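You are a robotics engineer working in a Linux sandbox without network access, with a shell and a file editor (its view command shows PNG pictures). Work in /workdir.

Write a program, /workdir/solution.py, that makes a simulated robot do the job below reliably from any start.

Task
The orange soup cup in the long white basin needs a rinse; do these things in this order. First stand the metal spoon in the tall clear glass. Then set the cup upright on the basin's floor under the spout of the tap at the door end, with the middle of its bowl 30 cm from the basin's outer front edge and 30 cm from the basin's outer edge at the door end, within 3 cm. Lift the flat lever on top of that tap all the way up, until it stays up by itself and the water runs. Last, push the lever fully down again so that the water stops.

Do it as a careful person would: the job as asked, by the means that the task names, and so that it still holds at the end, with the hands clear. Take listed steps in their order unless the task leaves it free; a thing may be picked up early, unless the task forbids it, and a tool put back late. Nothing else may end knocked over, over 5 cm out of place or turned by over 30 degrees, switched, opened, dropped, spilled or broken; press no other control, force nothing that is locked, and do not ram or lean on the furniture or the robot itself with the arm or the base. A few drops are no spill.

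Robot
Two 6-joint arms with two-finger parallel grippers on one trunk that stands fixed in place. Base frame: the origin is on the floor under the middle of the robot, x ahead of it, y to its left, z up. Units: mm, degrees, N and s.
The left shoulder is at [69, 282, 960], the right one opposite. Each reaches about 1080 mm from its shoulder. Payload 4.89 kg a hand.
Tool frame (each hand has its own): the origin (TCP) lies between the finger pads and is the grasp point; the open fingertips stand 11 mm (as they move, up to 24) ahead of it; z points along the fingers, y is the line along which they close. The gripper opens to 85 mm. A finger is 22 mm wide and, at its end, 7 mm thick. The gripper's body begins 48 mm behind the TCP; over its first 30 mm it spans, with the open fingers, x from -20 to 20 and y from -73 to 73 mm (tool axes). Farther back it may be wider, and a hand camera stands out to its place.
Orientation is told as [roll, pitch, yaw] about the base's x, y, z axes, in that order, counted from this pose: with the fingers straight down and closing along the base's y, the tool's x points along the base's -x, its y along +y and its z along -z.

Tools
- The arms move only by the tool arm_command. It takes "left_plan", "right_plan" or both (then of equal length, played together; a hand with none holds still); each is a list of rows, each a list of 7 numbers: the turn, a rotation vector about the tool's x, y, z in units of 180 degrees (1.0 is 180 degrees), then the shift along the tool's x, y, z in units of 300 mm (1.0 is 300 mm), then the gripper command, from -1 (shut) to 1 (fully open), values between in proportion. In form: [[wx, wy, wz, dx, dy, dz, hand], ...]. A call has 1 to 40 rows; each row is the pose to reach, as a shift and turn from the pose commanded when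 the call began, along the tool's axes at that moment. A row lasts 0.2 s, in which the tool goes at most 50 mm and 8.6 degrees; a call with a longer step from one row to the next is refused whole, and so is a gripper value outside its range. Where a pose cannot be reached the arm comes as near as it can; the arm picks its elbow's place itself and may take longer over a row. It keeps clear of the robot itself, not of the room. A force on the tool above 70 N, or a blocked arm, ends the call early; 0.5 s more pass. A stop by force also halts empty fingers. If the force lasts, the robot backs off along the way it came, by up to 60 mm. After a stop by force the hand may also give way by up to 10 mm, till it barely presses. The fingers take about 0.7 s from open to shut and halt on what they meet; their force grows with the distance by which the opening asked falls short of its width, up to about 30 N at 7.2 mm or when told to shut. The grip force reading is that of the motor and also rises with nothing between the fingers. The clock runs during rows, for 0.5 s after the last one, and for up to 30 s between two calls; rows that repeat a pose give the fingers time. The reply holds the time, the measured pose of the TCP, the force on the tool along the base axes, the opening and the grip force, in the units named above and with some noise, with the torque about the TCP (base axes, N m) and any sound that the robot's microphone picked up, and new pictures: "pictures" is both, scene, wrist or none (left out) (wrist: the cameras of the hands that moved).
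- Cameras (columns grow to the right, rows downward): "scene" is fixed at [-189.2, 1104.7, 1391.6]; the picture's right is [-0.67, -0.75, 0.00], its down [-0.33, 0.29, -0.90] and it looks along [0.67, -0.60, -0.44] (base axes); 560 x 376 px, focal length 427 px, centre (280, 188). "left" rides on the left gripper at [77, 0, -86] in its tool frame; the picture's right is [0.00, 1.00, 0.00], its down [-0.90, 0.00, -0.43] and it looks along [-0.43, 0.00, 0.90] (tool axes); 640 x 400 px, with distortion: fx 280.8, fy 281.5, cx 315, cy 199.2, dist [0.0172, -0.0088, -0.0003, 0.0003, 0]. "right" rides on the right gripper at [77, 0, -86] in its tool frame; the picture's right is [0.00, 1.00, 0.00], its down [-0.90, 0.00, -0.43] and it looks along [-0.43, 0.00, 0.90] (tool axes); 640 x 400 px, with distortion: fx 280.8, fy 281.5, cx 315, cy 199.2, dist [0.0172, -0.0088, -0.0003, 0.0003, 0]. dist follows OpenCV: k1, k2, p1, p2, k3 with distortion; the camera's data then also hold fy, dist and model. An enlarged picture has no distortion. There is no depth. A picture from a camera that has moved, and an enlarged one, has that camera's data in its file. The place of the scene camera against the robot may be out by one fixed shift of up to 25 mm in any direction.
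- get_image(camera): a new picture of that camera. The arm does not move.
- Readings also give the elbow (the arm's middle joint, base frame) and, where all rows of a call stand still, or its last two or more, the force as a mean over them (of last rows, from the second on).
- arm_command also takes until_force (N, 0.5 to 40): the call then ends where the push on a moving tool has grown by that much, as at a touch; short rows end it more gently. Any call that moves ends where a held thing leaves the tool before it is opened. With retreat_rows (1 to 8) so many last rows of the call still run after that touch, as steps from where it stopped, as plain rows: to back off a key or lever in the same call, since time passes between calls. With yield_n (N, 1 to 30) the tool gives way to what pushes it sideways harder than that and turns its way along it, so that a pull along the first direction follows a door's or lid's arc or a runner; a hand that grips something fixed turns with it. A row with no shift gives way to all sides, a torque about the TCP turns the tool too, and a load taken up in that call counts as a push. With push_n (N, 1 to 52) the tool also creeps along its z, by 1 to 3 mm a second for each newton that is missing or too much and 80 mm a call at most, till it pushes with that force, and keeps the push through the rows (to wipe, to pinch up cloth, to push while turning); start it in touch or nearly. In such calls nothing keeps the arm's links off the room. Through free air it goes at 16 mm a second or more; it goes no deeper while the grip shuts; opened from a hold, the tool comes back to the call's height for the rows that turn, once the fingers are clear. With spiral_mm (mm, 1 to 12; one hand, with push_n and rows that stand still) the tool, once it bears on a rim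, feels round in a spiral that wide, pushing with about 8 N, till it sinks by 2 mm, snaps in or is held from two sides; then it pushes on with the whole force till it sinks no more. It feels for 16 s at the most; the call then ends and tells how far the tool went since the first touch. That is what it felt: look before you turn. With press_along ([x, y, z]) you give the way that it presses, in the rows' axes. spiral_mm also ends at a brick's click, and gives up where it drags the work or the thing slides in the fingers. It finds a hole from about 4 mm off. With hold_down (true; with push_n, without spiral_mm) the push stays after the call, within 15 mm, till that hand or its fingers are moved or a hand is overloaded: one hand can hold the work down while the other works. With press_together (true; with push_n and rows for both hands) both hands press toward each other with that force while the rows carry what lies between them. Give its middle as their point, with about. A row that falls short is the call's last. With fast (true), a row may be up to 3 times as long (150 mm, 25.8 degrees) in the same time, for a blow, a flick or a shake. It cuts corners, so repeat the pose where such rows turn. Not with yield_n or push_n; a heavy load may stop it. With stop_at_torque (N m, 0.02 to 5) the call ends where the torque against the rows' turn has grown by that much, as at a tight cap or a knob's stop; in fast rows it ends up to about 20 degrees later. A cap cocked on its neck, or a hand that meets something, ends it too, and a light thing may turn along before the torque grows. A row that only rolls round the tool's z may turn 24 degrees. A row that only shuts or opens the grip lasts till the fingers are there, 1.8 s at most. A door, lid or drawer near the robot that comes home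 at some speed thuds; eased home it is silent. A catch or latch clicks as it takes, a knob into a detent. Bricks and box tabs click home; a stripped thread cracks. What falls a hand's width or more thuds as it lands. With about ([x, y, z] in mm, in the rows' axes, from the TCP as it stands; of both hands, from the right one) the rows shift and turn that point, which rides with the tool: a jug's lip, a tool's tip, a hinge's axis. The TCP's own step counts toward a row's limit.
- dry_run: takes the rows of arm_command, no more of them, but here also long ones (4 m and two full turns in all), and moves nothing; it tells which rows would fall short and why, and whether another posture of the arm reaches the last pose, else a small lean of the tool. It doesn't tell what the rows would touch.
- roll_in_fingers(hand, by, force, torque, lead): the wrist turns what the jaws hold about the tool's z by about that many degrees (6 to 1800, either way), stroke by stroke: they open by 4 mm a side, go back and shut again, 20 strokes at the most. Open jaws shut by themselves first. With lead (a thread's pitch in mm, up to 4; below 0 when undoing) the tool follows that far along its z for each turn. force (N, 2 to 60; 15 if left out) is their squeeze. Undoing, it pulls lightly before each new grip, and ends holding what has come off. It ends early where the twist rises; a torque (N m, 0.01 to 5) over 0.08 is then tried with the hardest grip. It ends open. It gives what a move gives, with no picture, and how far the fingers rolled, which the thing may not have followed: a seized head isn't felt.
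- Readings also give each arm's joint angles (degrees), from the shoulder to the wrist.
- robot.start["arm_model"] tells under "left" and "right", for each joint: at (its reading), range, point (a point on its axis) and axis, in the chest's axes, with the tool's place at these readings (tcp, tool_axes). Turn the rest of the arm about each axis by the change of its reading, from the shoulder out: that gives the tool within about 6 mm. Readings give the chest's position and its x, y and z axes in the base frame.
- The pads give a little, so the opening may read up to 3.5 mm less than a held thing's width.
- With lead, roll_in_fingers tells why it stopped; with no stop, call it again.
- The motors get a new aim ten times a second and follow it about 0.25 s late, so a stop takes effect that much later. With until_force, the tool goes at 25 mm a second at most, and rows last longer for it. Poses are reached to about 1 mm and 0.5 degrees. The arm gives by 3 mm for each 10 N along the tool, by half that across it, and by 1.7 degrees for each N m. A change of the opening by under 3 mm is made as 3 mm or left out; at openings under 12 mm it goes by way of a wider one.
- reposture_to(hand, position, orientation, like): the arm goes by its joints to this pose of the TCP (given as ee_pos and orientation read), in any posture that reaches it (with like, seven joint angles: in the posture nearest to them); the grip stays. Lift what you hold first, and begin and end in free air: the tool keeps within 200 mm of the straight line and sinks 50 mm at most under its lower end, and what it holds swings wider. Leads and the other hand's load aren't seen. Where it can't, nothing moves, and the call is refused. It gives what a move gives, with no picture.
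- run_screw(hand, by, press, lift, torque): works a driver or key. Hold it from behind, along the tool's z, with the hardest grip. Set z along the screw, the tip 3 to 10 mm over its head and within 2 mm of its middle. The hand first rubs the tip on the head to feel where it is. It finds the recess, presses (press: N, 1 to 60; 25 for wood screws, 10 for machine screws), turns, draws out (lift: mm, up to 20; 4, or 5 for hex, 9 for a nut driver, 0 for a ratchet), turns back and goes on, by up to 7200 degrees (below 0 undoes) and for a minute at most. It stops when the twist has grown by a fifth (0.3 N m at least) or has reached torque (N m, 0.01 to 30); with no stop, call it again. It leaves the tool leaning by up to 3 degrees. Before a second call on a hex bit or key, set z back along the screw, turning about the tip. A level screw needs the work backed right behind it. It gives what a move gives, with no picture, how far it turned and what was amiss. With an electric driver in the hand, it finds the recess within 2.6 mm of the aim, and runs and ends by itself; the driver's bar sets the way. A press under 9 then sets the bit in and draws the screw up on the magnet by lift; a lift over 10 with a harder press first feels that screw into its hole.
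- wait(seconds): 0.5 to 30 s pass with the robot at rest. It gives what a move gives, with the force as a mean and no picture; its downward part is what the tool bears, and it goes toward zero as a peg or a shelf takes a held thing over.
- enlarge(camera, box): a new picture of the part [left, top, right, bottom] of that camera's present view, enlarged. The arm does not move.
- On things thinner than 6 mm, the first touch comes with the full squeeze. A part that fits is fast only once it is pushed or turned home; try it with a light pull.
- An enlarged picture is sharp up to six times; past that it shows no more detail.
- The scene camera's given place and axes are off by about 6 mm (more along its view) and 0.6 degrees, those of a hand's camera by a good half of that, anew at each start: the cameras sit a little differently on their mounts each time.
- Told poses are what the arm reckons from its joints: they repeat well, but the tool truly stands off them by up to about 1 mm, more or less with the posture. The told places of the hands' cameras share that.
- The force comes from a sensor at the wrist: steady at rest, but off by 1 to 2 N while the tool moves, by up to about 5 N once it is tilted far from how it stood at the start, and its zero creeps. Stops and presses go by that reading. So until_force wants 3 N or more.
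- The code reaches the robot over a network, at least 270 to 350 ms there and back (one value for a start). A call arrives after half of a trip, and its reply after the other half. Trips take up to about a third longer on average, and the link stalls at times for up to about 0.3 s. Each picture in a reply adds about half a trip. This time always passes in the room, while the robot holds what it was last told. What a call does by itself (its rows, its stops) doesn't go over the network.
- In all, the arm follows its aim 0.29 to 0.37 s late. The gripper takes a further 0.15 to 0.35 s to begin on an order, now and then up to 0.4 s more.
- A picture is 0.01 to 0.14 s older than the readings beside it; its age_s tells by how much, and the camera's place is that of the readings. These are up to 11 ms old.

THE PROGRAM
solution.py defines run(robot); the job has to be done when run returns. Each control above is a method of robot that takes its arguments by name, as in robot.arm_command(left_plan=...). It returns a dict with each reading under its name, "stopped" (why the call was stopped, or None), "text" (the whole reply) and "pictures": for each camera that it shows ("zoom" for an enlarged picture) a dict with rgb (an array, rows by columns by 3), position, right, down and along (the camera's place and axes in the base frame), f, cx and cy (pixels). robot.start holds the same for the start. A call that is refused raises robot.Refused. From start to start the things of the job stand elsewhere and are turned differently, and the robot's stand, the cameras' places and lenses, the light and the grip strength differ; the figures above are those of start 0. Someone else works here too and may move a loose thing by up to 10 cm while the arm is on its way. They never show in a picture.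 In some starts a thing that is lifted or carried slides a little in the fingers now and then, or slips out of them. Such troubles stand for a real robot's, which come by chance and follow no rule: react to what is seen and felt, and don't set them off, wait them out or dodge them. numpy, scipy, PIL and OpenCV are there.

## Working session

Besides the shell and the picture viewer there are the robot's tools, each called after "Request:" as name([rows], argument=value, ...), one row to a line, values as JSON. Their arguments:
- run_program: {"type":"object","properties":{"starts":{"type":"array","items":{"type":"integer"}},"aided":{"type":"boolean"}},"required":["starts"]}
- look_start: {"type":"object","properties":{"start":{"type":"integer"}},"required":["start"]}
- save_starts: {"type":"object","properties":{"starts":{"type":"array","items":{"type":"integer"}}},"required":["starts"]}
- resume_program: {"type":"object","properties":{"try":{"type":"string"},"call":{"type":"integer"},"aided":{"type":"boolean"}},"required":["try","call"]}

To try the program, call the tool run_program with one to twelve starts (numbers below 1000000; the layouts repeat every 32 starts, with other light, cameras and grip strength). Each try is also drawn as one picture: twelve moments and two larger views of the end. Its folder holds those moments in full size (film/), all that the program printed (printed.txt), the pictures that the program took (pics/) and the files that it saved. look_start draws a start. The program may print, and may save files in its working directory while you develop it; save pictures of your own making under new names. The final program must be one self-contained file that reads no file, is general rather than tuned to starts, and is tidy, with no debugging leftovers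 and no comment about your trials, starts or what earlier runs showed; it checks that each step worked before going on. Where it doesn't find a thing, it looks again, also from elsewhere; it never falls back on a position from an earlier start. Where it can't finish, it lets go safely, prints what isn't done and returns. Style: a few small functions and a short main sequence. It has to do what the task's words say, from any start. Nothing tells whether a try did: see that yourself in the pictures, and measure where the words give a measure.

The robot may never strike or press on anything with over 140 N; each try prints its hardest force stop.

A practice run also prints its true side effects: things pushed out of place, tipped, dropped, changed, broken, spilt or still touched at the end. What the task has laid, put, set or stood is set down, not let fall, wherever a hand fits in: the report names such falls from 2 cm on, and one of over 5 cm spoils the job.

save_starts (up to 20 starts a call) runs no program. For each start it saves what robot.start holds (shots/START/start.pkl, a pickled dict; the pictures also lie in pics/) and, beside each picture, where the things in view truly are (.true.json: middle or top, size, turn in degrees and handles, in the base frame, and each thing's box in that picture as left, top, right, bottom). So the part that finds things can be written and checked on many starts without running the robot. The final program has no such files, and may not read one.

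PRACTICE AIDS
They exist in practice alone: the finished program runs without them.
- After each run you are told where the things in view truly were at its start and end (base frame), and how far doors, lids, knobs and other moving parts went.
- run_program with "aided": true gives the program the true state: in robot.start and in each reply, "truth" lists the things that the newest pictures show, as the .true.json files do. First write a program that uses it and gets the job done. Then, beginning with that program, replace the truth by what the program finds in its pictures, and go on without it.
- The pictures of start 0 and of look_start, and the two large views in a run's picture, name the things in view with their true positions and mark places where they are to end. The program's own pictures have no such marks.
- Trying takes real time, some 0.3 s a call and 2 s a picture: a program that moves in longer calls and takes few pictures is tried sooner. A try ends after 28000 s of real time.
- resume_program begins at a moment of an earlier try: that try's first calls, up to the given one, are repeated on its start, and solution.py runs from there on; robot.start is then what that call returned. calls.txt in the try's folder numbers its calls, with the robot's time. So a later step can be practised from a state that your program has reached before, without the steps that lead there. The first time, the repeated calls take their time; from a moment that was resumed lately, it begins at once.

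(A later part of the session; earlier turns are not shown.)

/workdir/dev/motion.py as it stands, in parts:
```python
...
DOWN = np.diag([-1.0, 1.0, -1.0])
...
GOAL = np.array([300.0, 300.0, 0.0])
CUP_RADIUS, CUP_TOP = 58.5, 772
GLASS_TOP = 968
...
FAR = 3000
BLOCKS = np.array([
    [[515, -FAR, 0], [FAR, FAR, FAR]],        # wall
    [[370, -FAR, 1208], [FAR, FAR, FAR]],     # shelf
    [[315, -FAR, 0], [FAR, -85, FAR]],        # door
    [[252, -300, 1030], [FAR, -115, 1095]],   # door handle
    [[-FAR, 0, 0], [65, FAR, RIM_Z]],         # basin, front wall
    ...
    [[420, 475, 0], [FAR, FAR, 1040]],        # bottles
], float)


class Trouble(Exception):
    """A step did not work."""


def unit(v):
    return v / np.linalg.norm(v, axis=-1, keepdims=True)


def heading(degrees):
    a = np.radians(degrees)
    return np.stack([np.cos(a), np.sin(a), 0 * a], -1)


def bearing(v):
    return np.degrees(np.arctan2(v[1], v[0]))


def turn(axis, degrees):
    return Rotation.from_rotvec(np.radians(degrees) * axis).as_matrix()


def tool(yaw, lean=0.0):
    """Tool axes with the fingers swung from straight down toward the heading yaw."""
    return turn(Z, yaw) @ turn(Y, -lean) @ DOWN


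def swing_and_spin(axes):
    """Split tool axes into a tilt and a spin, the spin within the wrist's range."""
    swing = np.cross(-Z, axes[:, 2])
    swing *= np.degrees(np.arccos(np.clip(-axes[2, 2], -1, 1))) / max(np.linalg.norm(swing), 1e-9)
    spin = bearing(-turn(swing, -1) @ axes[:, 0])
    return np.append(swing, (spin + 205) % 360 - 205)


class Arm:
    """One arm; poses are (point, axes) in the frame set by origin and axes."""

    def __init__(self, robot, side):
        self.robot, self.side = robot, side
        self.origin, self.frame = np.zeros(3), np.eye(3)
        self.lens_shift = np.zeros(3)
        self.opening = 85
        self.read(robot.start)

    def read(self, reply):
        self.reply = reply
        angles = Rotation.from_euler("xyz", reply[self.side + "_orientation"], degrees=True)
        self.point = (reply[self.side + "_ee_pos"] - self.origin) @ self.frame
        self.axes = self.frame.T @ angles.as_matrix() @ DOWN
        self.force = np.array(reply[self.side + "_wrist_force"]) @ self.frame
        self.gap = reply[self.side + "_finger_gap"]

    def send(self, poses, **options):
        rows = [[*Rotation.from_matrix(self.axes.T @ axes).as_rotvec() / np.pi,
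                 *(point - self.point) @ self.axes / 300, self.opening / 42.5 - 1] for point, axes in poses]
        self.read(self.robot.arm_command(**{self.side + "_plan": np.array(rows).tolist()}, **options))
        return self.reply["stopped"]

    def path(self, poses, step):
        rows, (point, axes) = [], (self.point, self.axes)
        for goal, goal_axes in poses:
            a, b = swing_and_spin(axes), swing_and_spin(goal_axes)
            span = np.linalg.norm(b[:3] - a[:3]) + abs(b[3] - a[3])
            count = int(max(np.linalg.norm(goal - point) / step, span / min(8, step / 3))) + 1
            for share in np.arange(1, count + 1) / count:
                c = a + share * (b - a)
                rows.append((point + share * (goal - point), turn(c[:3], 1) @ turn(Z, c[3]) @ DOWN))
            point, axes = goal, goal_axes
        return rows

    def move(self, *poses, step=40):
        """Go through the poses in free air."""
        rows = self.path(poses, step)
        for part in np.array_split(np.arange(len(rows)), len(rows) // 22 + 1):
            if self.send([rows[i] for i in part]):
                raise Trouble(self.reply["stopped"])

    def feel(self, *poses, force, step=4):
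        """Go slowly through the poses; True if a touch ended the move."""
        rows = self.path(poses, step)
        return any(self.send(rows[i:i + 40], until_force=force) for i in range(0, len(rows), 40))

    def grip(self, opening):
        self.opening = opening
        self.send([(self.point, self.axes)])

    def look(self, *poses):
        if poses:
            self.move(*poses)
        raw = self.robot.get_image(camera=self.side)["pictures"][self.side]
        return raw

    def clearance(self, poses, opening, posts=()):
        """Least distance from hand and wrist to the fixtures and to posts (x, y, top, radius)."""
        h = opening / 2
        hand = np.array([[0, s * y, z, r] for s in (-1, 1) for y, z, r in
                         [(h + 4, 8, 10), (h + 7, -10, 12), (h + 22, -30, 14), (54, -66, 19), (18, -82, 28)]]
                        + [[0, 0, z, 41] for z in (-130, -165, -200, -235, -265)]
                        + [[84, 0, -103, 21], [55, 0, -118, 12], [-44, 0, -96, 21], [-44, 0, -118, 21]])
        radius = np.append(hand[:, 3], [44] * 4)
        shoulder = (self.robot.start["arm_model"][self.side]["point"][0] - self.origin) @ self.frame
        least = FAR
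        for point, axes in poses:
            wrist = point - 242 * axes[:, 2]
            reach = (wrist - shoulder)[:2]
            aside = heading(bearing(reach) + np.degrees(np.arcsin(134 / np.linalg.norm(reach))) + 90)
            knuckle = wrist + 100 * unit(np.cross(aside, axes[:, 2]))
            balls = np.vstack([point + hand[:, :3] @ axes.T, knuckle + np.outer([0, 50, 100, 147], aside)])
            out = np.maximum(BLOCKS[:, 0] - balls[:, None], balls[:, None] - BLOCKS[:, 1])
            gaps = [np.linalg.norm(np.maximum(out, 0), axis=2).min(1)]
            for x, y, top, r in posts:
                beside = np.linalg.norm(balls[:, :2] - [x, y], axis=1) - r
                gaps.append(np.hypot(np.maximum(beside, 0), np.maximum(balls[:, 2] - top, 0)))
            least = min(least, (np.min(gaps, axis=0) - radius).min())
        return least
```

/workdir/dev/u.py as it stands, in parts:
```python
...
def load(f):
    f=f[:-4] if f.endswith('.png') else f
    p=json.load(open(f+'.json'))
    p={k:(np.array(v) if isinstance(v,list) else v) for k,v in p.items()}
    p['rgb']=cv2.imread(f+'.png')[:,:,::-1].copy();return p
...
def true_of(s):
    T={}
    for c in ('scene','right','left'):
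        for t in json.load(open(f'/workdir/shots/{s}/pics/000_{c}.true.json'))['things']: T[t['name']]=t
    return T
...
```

View /tmp/m.png

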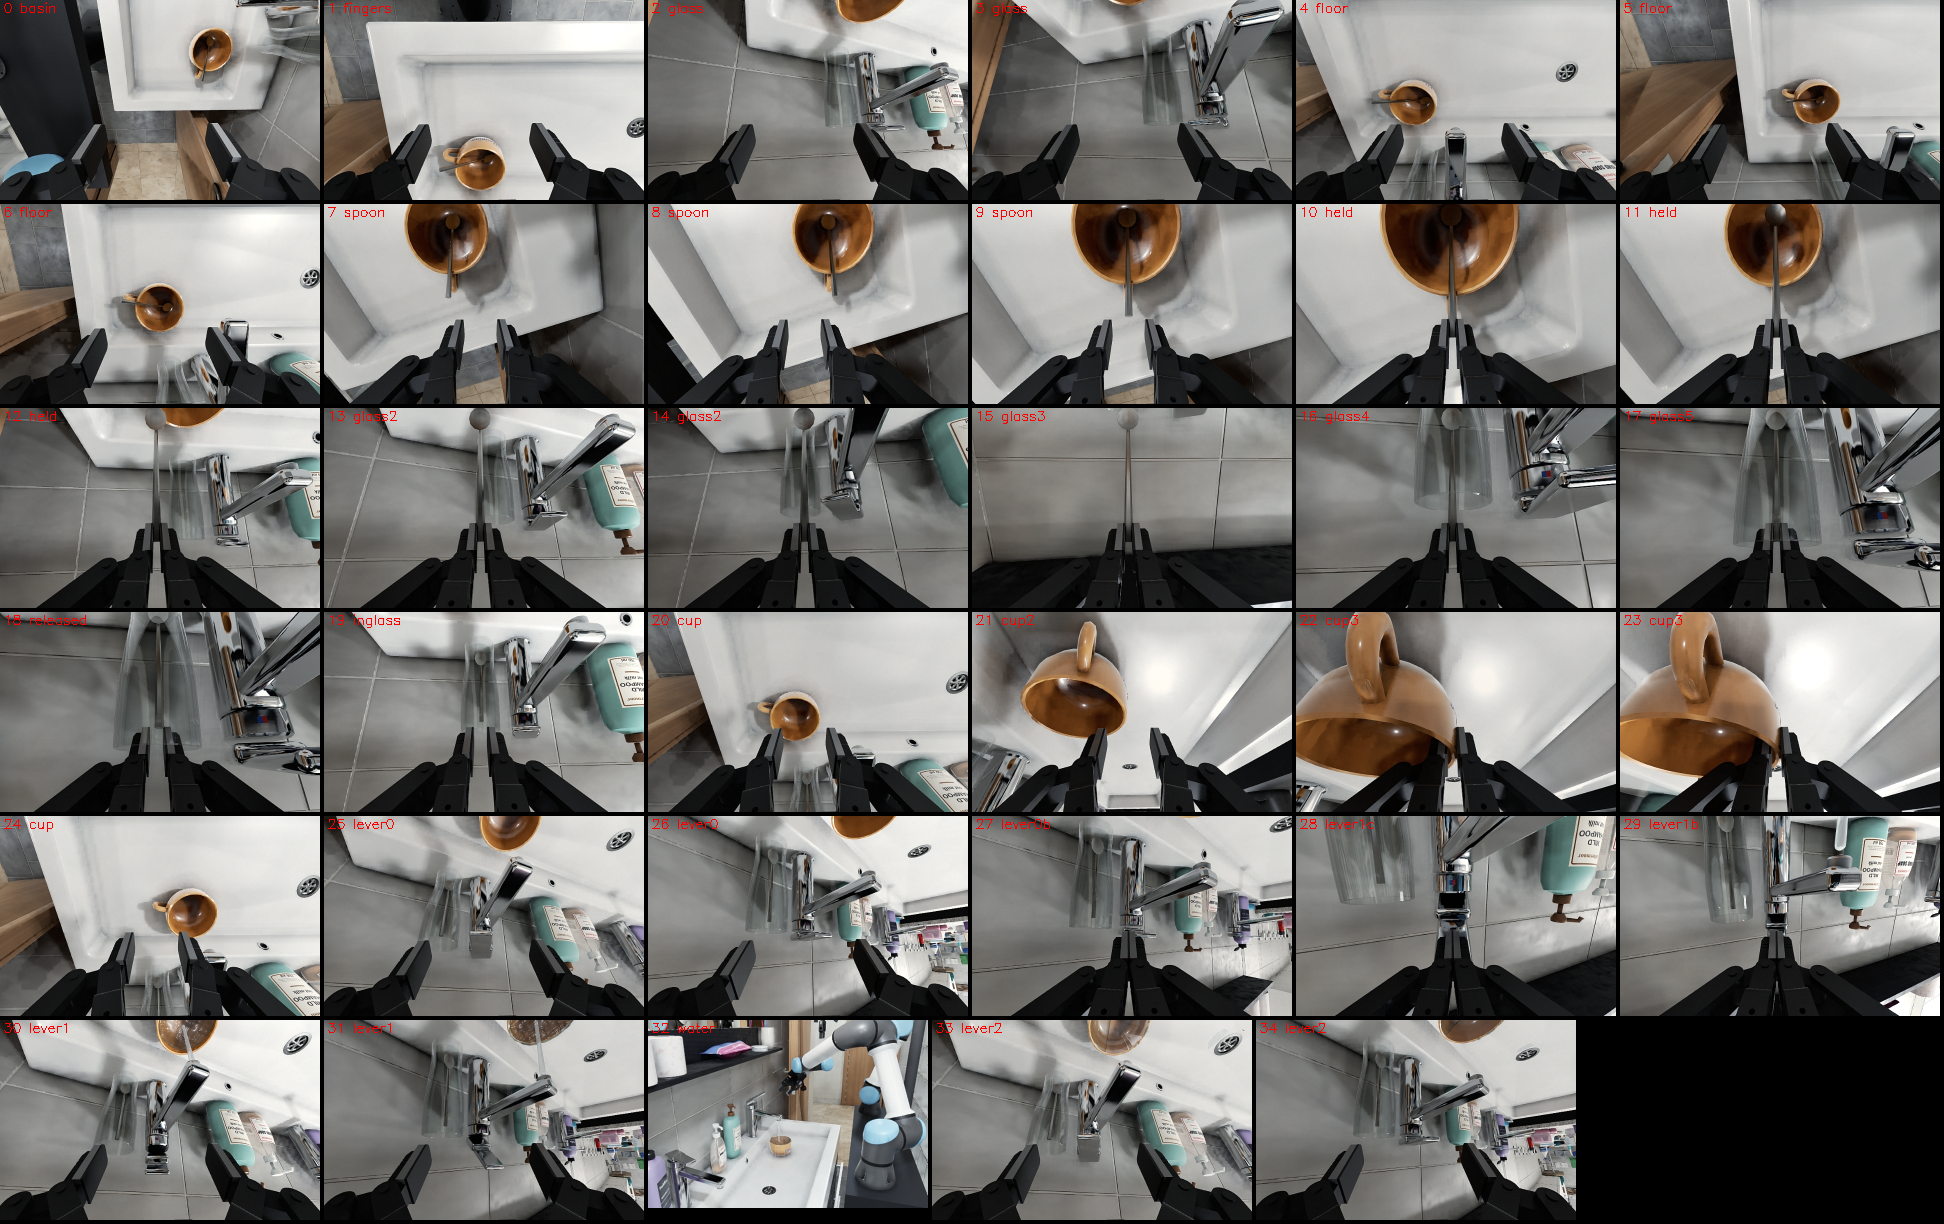

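```bash
cd /workdir; python3 - <<'E'
s=open('dev/motion.py').read()
a=s.index('class Arm:')
new='''class Arm:
    """One arm. A pose is (point, axes), in the base frame at first and then in the basin's."""

    def __init__(self, robot, side):
        self.robot, self.side = robot, side
        self.origin, self.frame = np.zeros(3), np.eye(3)
        self.lens_shift = np.zeros(3)
        self.opening = 85
        self.posts = {}
        self.load = np.zeros((0, 4))
        self.read(robot.start)

    def read(self, reply):
        self.reply = reply
        angles = Rotation.from_euler("xyz", reply[self.side + "_orientation"], degrees=True)
        self.point = (reply[self.side + "_ee_pos"] - self.origin) @ self.frame
        self.axes = self.frame.T @ angles.as_matrix() @ DOWN
        self.gap = reply[self.side + "_finger_gap"]

    def send(self, poses, **options):
        rows = [[*Rotation.from_matrix(self.axes.T @ axes).as_rotvec() / np.pi,
                 *(point - self.point) @ self.axes / 300, self.opening / 42.5 - 1] for point, axes in poses]
        self.read(self.robot.arm_command(**{self.side + "_plan": np.array(rows).tolist()}, **options))
        return self.reply["stopped"]

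    def move(self, *poses, step=45):
        """Go straight through the poses."""
        rows = path([(self.point, self.axes), *poses], step)[1:]
        for part in np.array_split(np.arange(len(rows)), len(rows) // 22 + 1):
            if self.send([rows[i] for i in part]):
                raise Trouble(self.reply["stopped"])

    def feel(self, *poses, force, step=5):
        """Go slowly through the poses; True if a touch ended the move."""
        rows = path([(self.point, self.axes), *poses], step)[1:]
        return any(self.send(rows[i:i + 40], until_force=force) for i in range(0, len(rows), 40))

    def go(self, goal, step=45):
        """Go to a pose by the shortest way that keeps clear of the room."""
        here = (self.point, self.axes)
        needed = min(15, self.clearance([here]) - 2, self.clearance([goal]) - 2)
        ways = [[here, *out, *back[::-1], goal] for out in ways_out(*here) for back in ways_out(*goal)]
        for way in sorted(ways, key=lambda way: len(path(way, step))):
            if self.clearance(way) >= needed:
                return self.move(*way[1:], step=step)
        raise Trouble("there is no free way for the hand")

    def grip(self, opening):
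        self.opening = opening
        self.send([(self.point, self.axes)])

    def look(self, pose=None):
        if pose:
            self.go(pose)
        return self.robot.get_image(camera=self.side)["pictures"][self.side]

    def clearance(self, poses):
        """Least distance from hand, wrist and load to the fixtures and posts along the poses."""
        points, axes = map(np.array, zip(*path(poses, 25)))
        half = max(self.opening, 7) / 2
        hand = np.vstack([HAND, self.load] + [[0, side * (half + y), z, r] for side in (-1, 1) for y, z, r in FINGER])
        wrist = points - 242 * axes[:, :, 2]
        reach = (wrist - (SHOULDER - self.origin) @ self.frame).T[:2]
        aside = heading(bearing(reach) + np.degrees(np.arcsin(134 / np.hypot(*reach))) + 90)
        knuckle = wrist + 100 * unit(np.cross(aside, axes[:, :, 2]))
        balls = np.concatenate([points[:, None] + hand[:, :3] @ axes.transpose(0, 2, 1),
                                knuckle[:, None] + np.array([[0], [50], [100], [147]]) * aside[:, None]], 1)
        outside = np.maximum(BLOCKS[:, 0] - balls[:, :, None], balls[:, :, None] - BLOCKS[:, 1])
        gaps = np.linalg.norm(np.maximum(outside, 0), axis=3).min(2)
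        for top, radius in self.posts.values():
            beside = np.linalg.norm((balls - top)[..., :2], axis=2) - radius
            gaps = np.minimum(gaps, np.hypot(np.maximum(beside, 0), np.maximum(balls[..., 2] - top[2], 0)))
        return (gaps - np.append(hand[:, 3], [44] * 4)).min()

    def roomiest(self, ways, enough=20):
        """The first of these lists of poses that has enough room, or else the one with the most."""
        ways = [way for way in ways if all(-190 < swing_and_spin(axes)[3] < 125 for _, axes in way)]
        rooms = [min(self.clearance(way), enough) for way in ways]
        if not rooms or max(rooms) < 2:
            raise Trouble("there is no room for the hand")
        return ways[np.argmax(rooms)]
'''
helpers='''def path(poses, step):
    """The poses, with others between them at most step apart."""
    rows = [poses[0]]
    for (point, axes), (goal, goal_axes) in zip(poses, poses[1:]):
        a, b = swing_and_spin(axes), swing_and_spin(goal_axes)
        span = np.hypot(np.linalg.norm(b[:3] - a[:3]), b[3] - a[3]) + 0.4 * min(np.linalg.norm(b[:3] - a[:3]), abs(b[3] - a[3]))
        count = int(max(np.linalg.norm(goal - point) / step, span / min(8, step / 3))) + 1
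        for share in np.arange(1, count + 1) / count:
            c = a + share * (b - a)
            rows.append((point + share * (goal - point), turn(c[:3], 1) @ turn(Z, c[3]) @ DOWN))
    return rows


def ways_out(point, axes):
    """Lists of poses that lead from a pose toward the free air over the basin."""
    back, up = point - 100 * axes[:, 2], point + 40 * Z
    free = np.clip(back, [150, 130, 1010], [230, 330, 1060])
    return [[], [(back, axes)], [(up, axes)], [(back, axes), (free, axes)], [(up, axes), (free, axes)]]


'''
s=s[:a]+helpers+new
s=s.replace('''], float)

''','''], float)
SHOULDER = np.array([60.0, 420.0, 960.0])
HAND = np.array([[0, 0, z, 41] for z in (-130, -165, -200, -235, -265)]
                + [[0, y, z, r] for side in (-1, 1) for y, z, r in [(54 * side, -66, 19), (18 * side, -82, 28)]]
                + [[84, 0, -103, 21], [55, 0, -118, 12], [-44, 0, -96, 21], [-44, 0, -118, 21]], float)
FINGER = [(4, 8, 10), (7, -10, 12), (22, -30, 14)]

''',1).replace("(spin + 205) % 360 - 205","(spin + 212) % 360 - 212")
open('dev/motion.py','w').write(s)
E
cat > dev/e4.py <<'E'
V=lambda *a:np.array(a,float)
def run(robot):
    arm,other=Arm(robot,'left'),Arm(robot,'right')
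    def look(label,pose=None):
        robot.label=label; return arm.look(pose)
    def spoon():
        s=robot.T['spoon'];t=np.radians(s['tilt']);d=heading(s['yaw'])*np.cos(t)-Z*np.sin(t)
        return s['centre']-arm.origin-79*d,d
    def inhand():
        s=robot.T['spoon'];print('   INHAND',((s['centre']-arm.origin-arm.point)@arm.axes).round(1),s['foot_top_z'],s['tilt'],'spoon' in robot.seen)
    def cup():
        c=robot.T['soup cup'];p=c['centre']-arm.origin-17*heading(c['yaw']+18);p[2]=CUP_TOP;arm.posts['cup']=(p,60);return p,c['yaw']
    def glass():
        g=robot.T['tall glass']['centre']-arm.origin;g[2]=GLASS_TOP;arm.posts['glass']=(g,38);return g
    other.move((np.minimum(other.point,[400,FAR,FAR]),other.axes),(V(400,-330,1290),tool(0)))
    arm.move((np.minimum(arm.point,[430,FAR,FAR]),arm.axes),(V(380,0,1120),tool(-90)));look('basin')
    arm.origin=np.array(robot.T['trough basin']['top'])-[230,620,697];arm.read(arm.reply)
    look('fingers',(V(120,200,950),tool(0,-10)))
    look('glass',(V(290,70,1000),tool(15,48)))
    look('glass',(V(290,190,1000),tool(-10,48)));glass()
    for attempt in range(4):
        try:
            arm.opening=85;arm.load=np.zeros((0,4))
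            look('floor',(V(280,280,1010),tool(0,-5)))
            look('floor',(V(290,110,1010),tool(0,-5)))
            look('floor',(V(190,190,1010),tool(0,8)))
            e,d=spoon();tilt=robot.T['spoon']['tilt'];print('   SPOON',e.round(),d.round(2),tilt,'CUP',cup(),'GLASS',glass())
            if tilt>60 or e[2]<690: return
            a,END=(45,V(-3,0,10)) if tilt>20 else (90-tilt,V(0,0,20.5))
            Q=tool(bearing(-d),tilt+a-90);tcp=e-Q@END
            arm.opening=30
            look('spoon',(tcp-100*Q[:,2]+45*Q[:,1]+25*Q[:,0],Q))
            look('spoon',(tcp-100*Q[:,2]-45*Q[:,1]+25*Q[:,0],Q))
            look('spoon',(tcp-40*Q[:,2],Q))
            if np.linalg.norm(spoon()[0]-e)>4: print('   ## spoon moved',spoon());continue
            if tilt>20: arm.move((tcp,Q),step=12)
            else: arm.grip(16);print(arm.feel((tcp-8*Z,Q),force=4));arm.move((arm.point+1.5*Z,Q))
            arm.grip(0);look('held');inhand()
            D=V(np.sin(np.radians(a)),0,np.cos(np.radians(a)))
            arm.move((tcp+90*Z,Q),step=18);inhand()
            arm.load=np.array([[*(END+k*D),8] for k in range(30,160,20)])
            arm.go((V(270,130,990),tool(5,a+5)),step=30);look('held');inhand()
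            def entry(yaw,depth):
                lean=max(a,np.interp(depth,[0,40,90,160],[75,70,57,45]));Q=tool(yaw,lean)
                return G+np.interp(depth,[0,40,90,150],[-4,-10,-8,6] if a<60 else [0,0,0,0])*heading(yaw)-Q@(END+(158-depth)*D),Q
            for again in range(3):
                G=glass();load=arm.load
                ways=[[entry(yaw,x) for x in np.linspace(-25,162 if a<60 else 142,9)] for yaw in (0,10,-10,20,-20,30,40,50)]
                arm.load=np.zeros((0,4));arm.posts.pop('glass');way=arm.roomiest(ways);print('   clear',arm.clearance(way),bearing(way[0][1][:,2]));arm.load=load;glass()
                yaw=bearing(way[0][1][:,2]);u=heading(yaw)
                for side in (-1,1):
                    c=[[(G-r*heading(yaw+side*w)+45*Z,tool(yaw+side*w*.3,50 if a<60 else 60))] for w in (25,15,5) for r in (130,160)]
                    look('glass2',arm.roomiest(c)[0]);inhand()
                if np.linalg.norm(G-glass())>3: print('   ## glass moved');continue
                p,Q=way[0]
                look('glass3',(p-85*u-45*Z,Q));inhand()
                if np.linalg.norm(G-glass())>3: print('   ## glass moved');continue
                break
            arm.move((p-70*u,Q),*way[:3],step=20);look('glass4');inhand()
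            if np.linalg.norm(G-glass())>3: print('   ## glass moved late');return
            arm.move(*way[3:],step=12);look('glass5');inhand()
            if arm.gap>3: break
        except Trouble as t:
            print('   ## TROUBLE',t);look('lost');print('   ## lost',spoon(),robot.T['spoon'],'spoon' in robot.seen)
            if 'left the tool' not in str(t): return
    else: return
    arm.grip(12);arm.load=np.zeros((0,4))
    arm.move((arm.point+35*Z-8*u,arm.axes),step=12)
    look('inglass',(G-140*u+35*Z,tool(yaw,48)));print('   SPOON',robot.T['spoon'])
    look('inglass',arm.roomiest([[(G-140*heading(yaw+w)+35*Z,tool(yaw+w,48))] for w in (25,-25)])[0])
    for attempt in range(4):
        arm.opening=85
        look('cup',(V(290,200,990),tool(0,0)))
        C,hy=cup();sh=GOAL-C;sh[2]=0;print('   CUP',C)
        if np.linalg.norm(sh)<12: break
        arm.opening=40;ways=[]
        for phi in (180,195,165,210,150,225,135,300,120,315,100,330,270):
          if abs((phi-hy+180)%360-180)<35: continue
          for lean in (25,15,-25,-15,35,-35):
            for flip in (-90,90):
                Q=tool(phi+flip,lean);tcp=C+56*heading(phi)+2*Q[:,2]
                ways.append([(tcp-70*Q[:,2],Q),(tcp,Q),(tcp+12*Z,Q),(tcp+12*Z+sh,Q),(tcp+sh,Q),(tcp+sh-70*Q[:,2],Q)])
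        arm.posts.pop('cup');way=arm.roomiest(ways[:72],14);print('   clear',arm.clearance(way),swing_and_spin(way[0][1]));cup()
        look('cup2',way[0])
        if np.linalg.norm(cup()[0]-C)>4: continue
        Q=way[0][1]
        arm.move((way[1][0]-35*Q[:,2],Q),step=20);arm.feel(way[1],force=6);arm.grip(0)
        try:
            arm.move(way[2],step=4);arm.move(way[3],step=12);look('cup3')
            arm.feel((way[4][0]-8*Z,Q),force=5,step=3)
        except Trouble as t: print('   ## TROUBLE',t);look('lost')
        arm.grip(30);arm.move((arm.point-70*Q[:,2],Q),step=20);cup()
    P=V(471,309.4,967);u=-heading(22)
    def arc(th,rad,h):
        th=np.radians(th);return P+(rad*np.cos(th)-h*np.sin(th))*u+(rad*np.sin(th)+h*np.cos(th))*Z
    A=(V(320,250,1050),tool(22,30));B=(V(300,225,990),tool(35,40))
    arm.opening=85;look('leverA0',A);look('leverB0',B)
    Q=tool(22,78);tip=Q@[-11,0,23.5];arm.opening=0
    arm.go((arc(0,135,0)-tip,Q))
    arm.move((arc(0,82,0)-tip,Q),step=15)
    arm.feel(*[(arc(th,82,8)-tip,Q) for th in range(0,35,4)],force=15)
    arm.move((arm.point+30*u-10*Z,Q),(arm.point+70*u-10*Z,Q),step=25)
    arm.opening=85;look('leverB1',B);look('leverA1',A)
    Q=tool(22,50);tip=Q@[11,0,23.5];arm.opening=0
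    arm.move((arc(28,130,40)-tip,Q),(arc(28,82,30)-tip,Q))
    arm.feel(*[(arc(th,82,15)-tip,Q) for th in range(28,-6,-4)],force=15)
    arm.move((arm.point+30*Z,Q),step=15);arm.opening=85;look('leverA2',A);look('leverB2',B)
E
cat dev/motion.py dev/e4.py dev/rec.py > solution.py
cat > dev/fake.py <<'E'
# kinematic stand-in for checking plans offline (truth only, no pictures)
import sys,json,pickle,numpy as np,runpy,time,os
from scipy.spatial.transform import Rotation as Rot
sys.path.insert(0,'/workdir/dev');from u import true_of
D=np.diag([-1.,1,-1])
class Fake:
    class Refused(Exception): pass
    def __init__(s,n):
        s.start=pickle.load(open(f'/workdir/shots/{n}/start.pkl','rb'));s.start['truth']=list(true_of(n).values());s.r=dict(s.start);s.r['pictures']={};s.r['text']=''
    def arm_command(s,**kw):
        for side in('left','right'):
            if side+'_plan' not in kw: continue
            rows=np.array(kw[side+'_plan']);assert len(rows)<=40
            P=np.vstack([np.zeros(3),rows[:,3:6]*300]);Rr=Rot.from_rotvec(np.vstack([np.zeros(3),rows[:,:3]*np.pi]))
            assert np.linalg.norm(np.diff(P,axis=0),axis=1).max()<=50 and np.degrees((Rr[:-1].inv()*Rr[1:]).magnitude()).max()<=8.6,np.degrees((Rr[:-1].inv()*Rr[1:]).magnitude())
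            R=Rot.from_euler('xyz',s.r[side+'_orientation'],degrees=True).as_matrix()@D
            s.r[side+'_ee_pos']=(s.r[side+'_ee_pos']+R@P[-1]).round(1).tolist()
            s.r[side+'_orientation']=Rot.from_matrix(R@Rr[-1].as_matrix()@D).as_euler('xyz',degrees=True).round(2).tolist()
            s.r[side+'_finger_gap']=max(7,(rows[-1,6]+1)*42.5);s.r['t']=round(s.r['t']+.2*len(rows)+.85,1)
        return dict(s.r)
    def get_image(s,camera): s.r['t']+=.5;return {'pictures':{camera:{'rgb':np.zeros((4,4,3),np.uint8)}},'truth':s.r['truth']}
if __name__=='__main__':
    os.makedirs('/tmp/fk',exist_ok=True);os.chdir('/tmp/fk')
    for n in map(int,sys.argv[1:]):
        t=time.time();f=Fake(n);runpy.run_path('/workdir/solution.py')['run'](f)
        print(n,f.r['t'],round(time.time()-t,1),[l.strip()[:60] for l in open('log.txt') if 'clear' in l or '##' in l][:3])
E
python3 dev/fake.py 0 3 8 11 17 21 26 27
```

```text
0 179.3 1.0 ['clear 20.535533905932766 0.0', 'clear 14.662689277693161 [ 2.50000000e+01 -5.55111512e-15  0', 'clear 14.662689277693161 [ 2.50000000e+01 -5.55111512e-15  0']
3 180.3 0.8 ['clear 20.535533905932766 0.0', 'clear 14.662689277693161 [ 2.50000000e+01 -5.55111512e-15  0', 'clear 14.662689277693161 [ 2.50000000e+01 -5.55111512e-15  0']
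8 181.0 0.9 ['clear 6.419562671782995 50.00000000000001', 'clear 14.662689277693161 [ 2.50000000e+01 -5.55111512e-15  0', 'clear 14.662689277693161 [ 2.50000000e+01 -5.55111512e-15  0']
11 180.3 0.8 ['clear 19.22395970856048 40.0', 'clear 14.662689277693161 [ 2.50000000e+01 -5.55111512e-15  0', 'clear 14.662689277693161 [ 2.50000000e+01 -5.55111512e-15  0']
17 179.3 0.9 ['clear 47.0 0.0', 'clear 14.662689277693161 [ 2.50000000e+01 -5.55111512e-15  0', 'clear 14.662689277693161 [ 2.50000000e+01 -5.55111512e-15  0']
21 180.3 0.9 ['clear 17.228473936250413 40.0', 'clear 14.662689277693161 [ 2.50000000e+01 -5.55111512e-15  0', 'clear 14.662689277693161 [ 2.50000000e+01 -5.55111512e-15  0']
26 179.3 0.8 ['clear 55.533925975432524 0.0', 'clear 14.662689277693161 [ 2.50000000e+01 -5.55111512e-15  0', 'clear 14.662689277693161 [ 2.50000000e+01 -5.55111512e-15  0']
27 180.3 0.9 ['clear 23.535533905932766 0.0', 'clear 14.662689277693161 [ 2.50000000e+01 -5.55111512e-15  0', 'clear 14.662689277693161 [ 2.50000000e+01 -5.55111512e-15  0']
```

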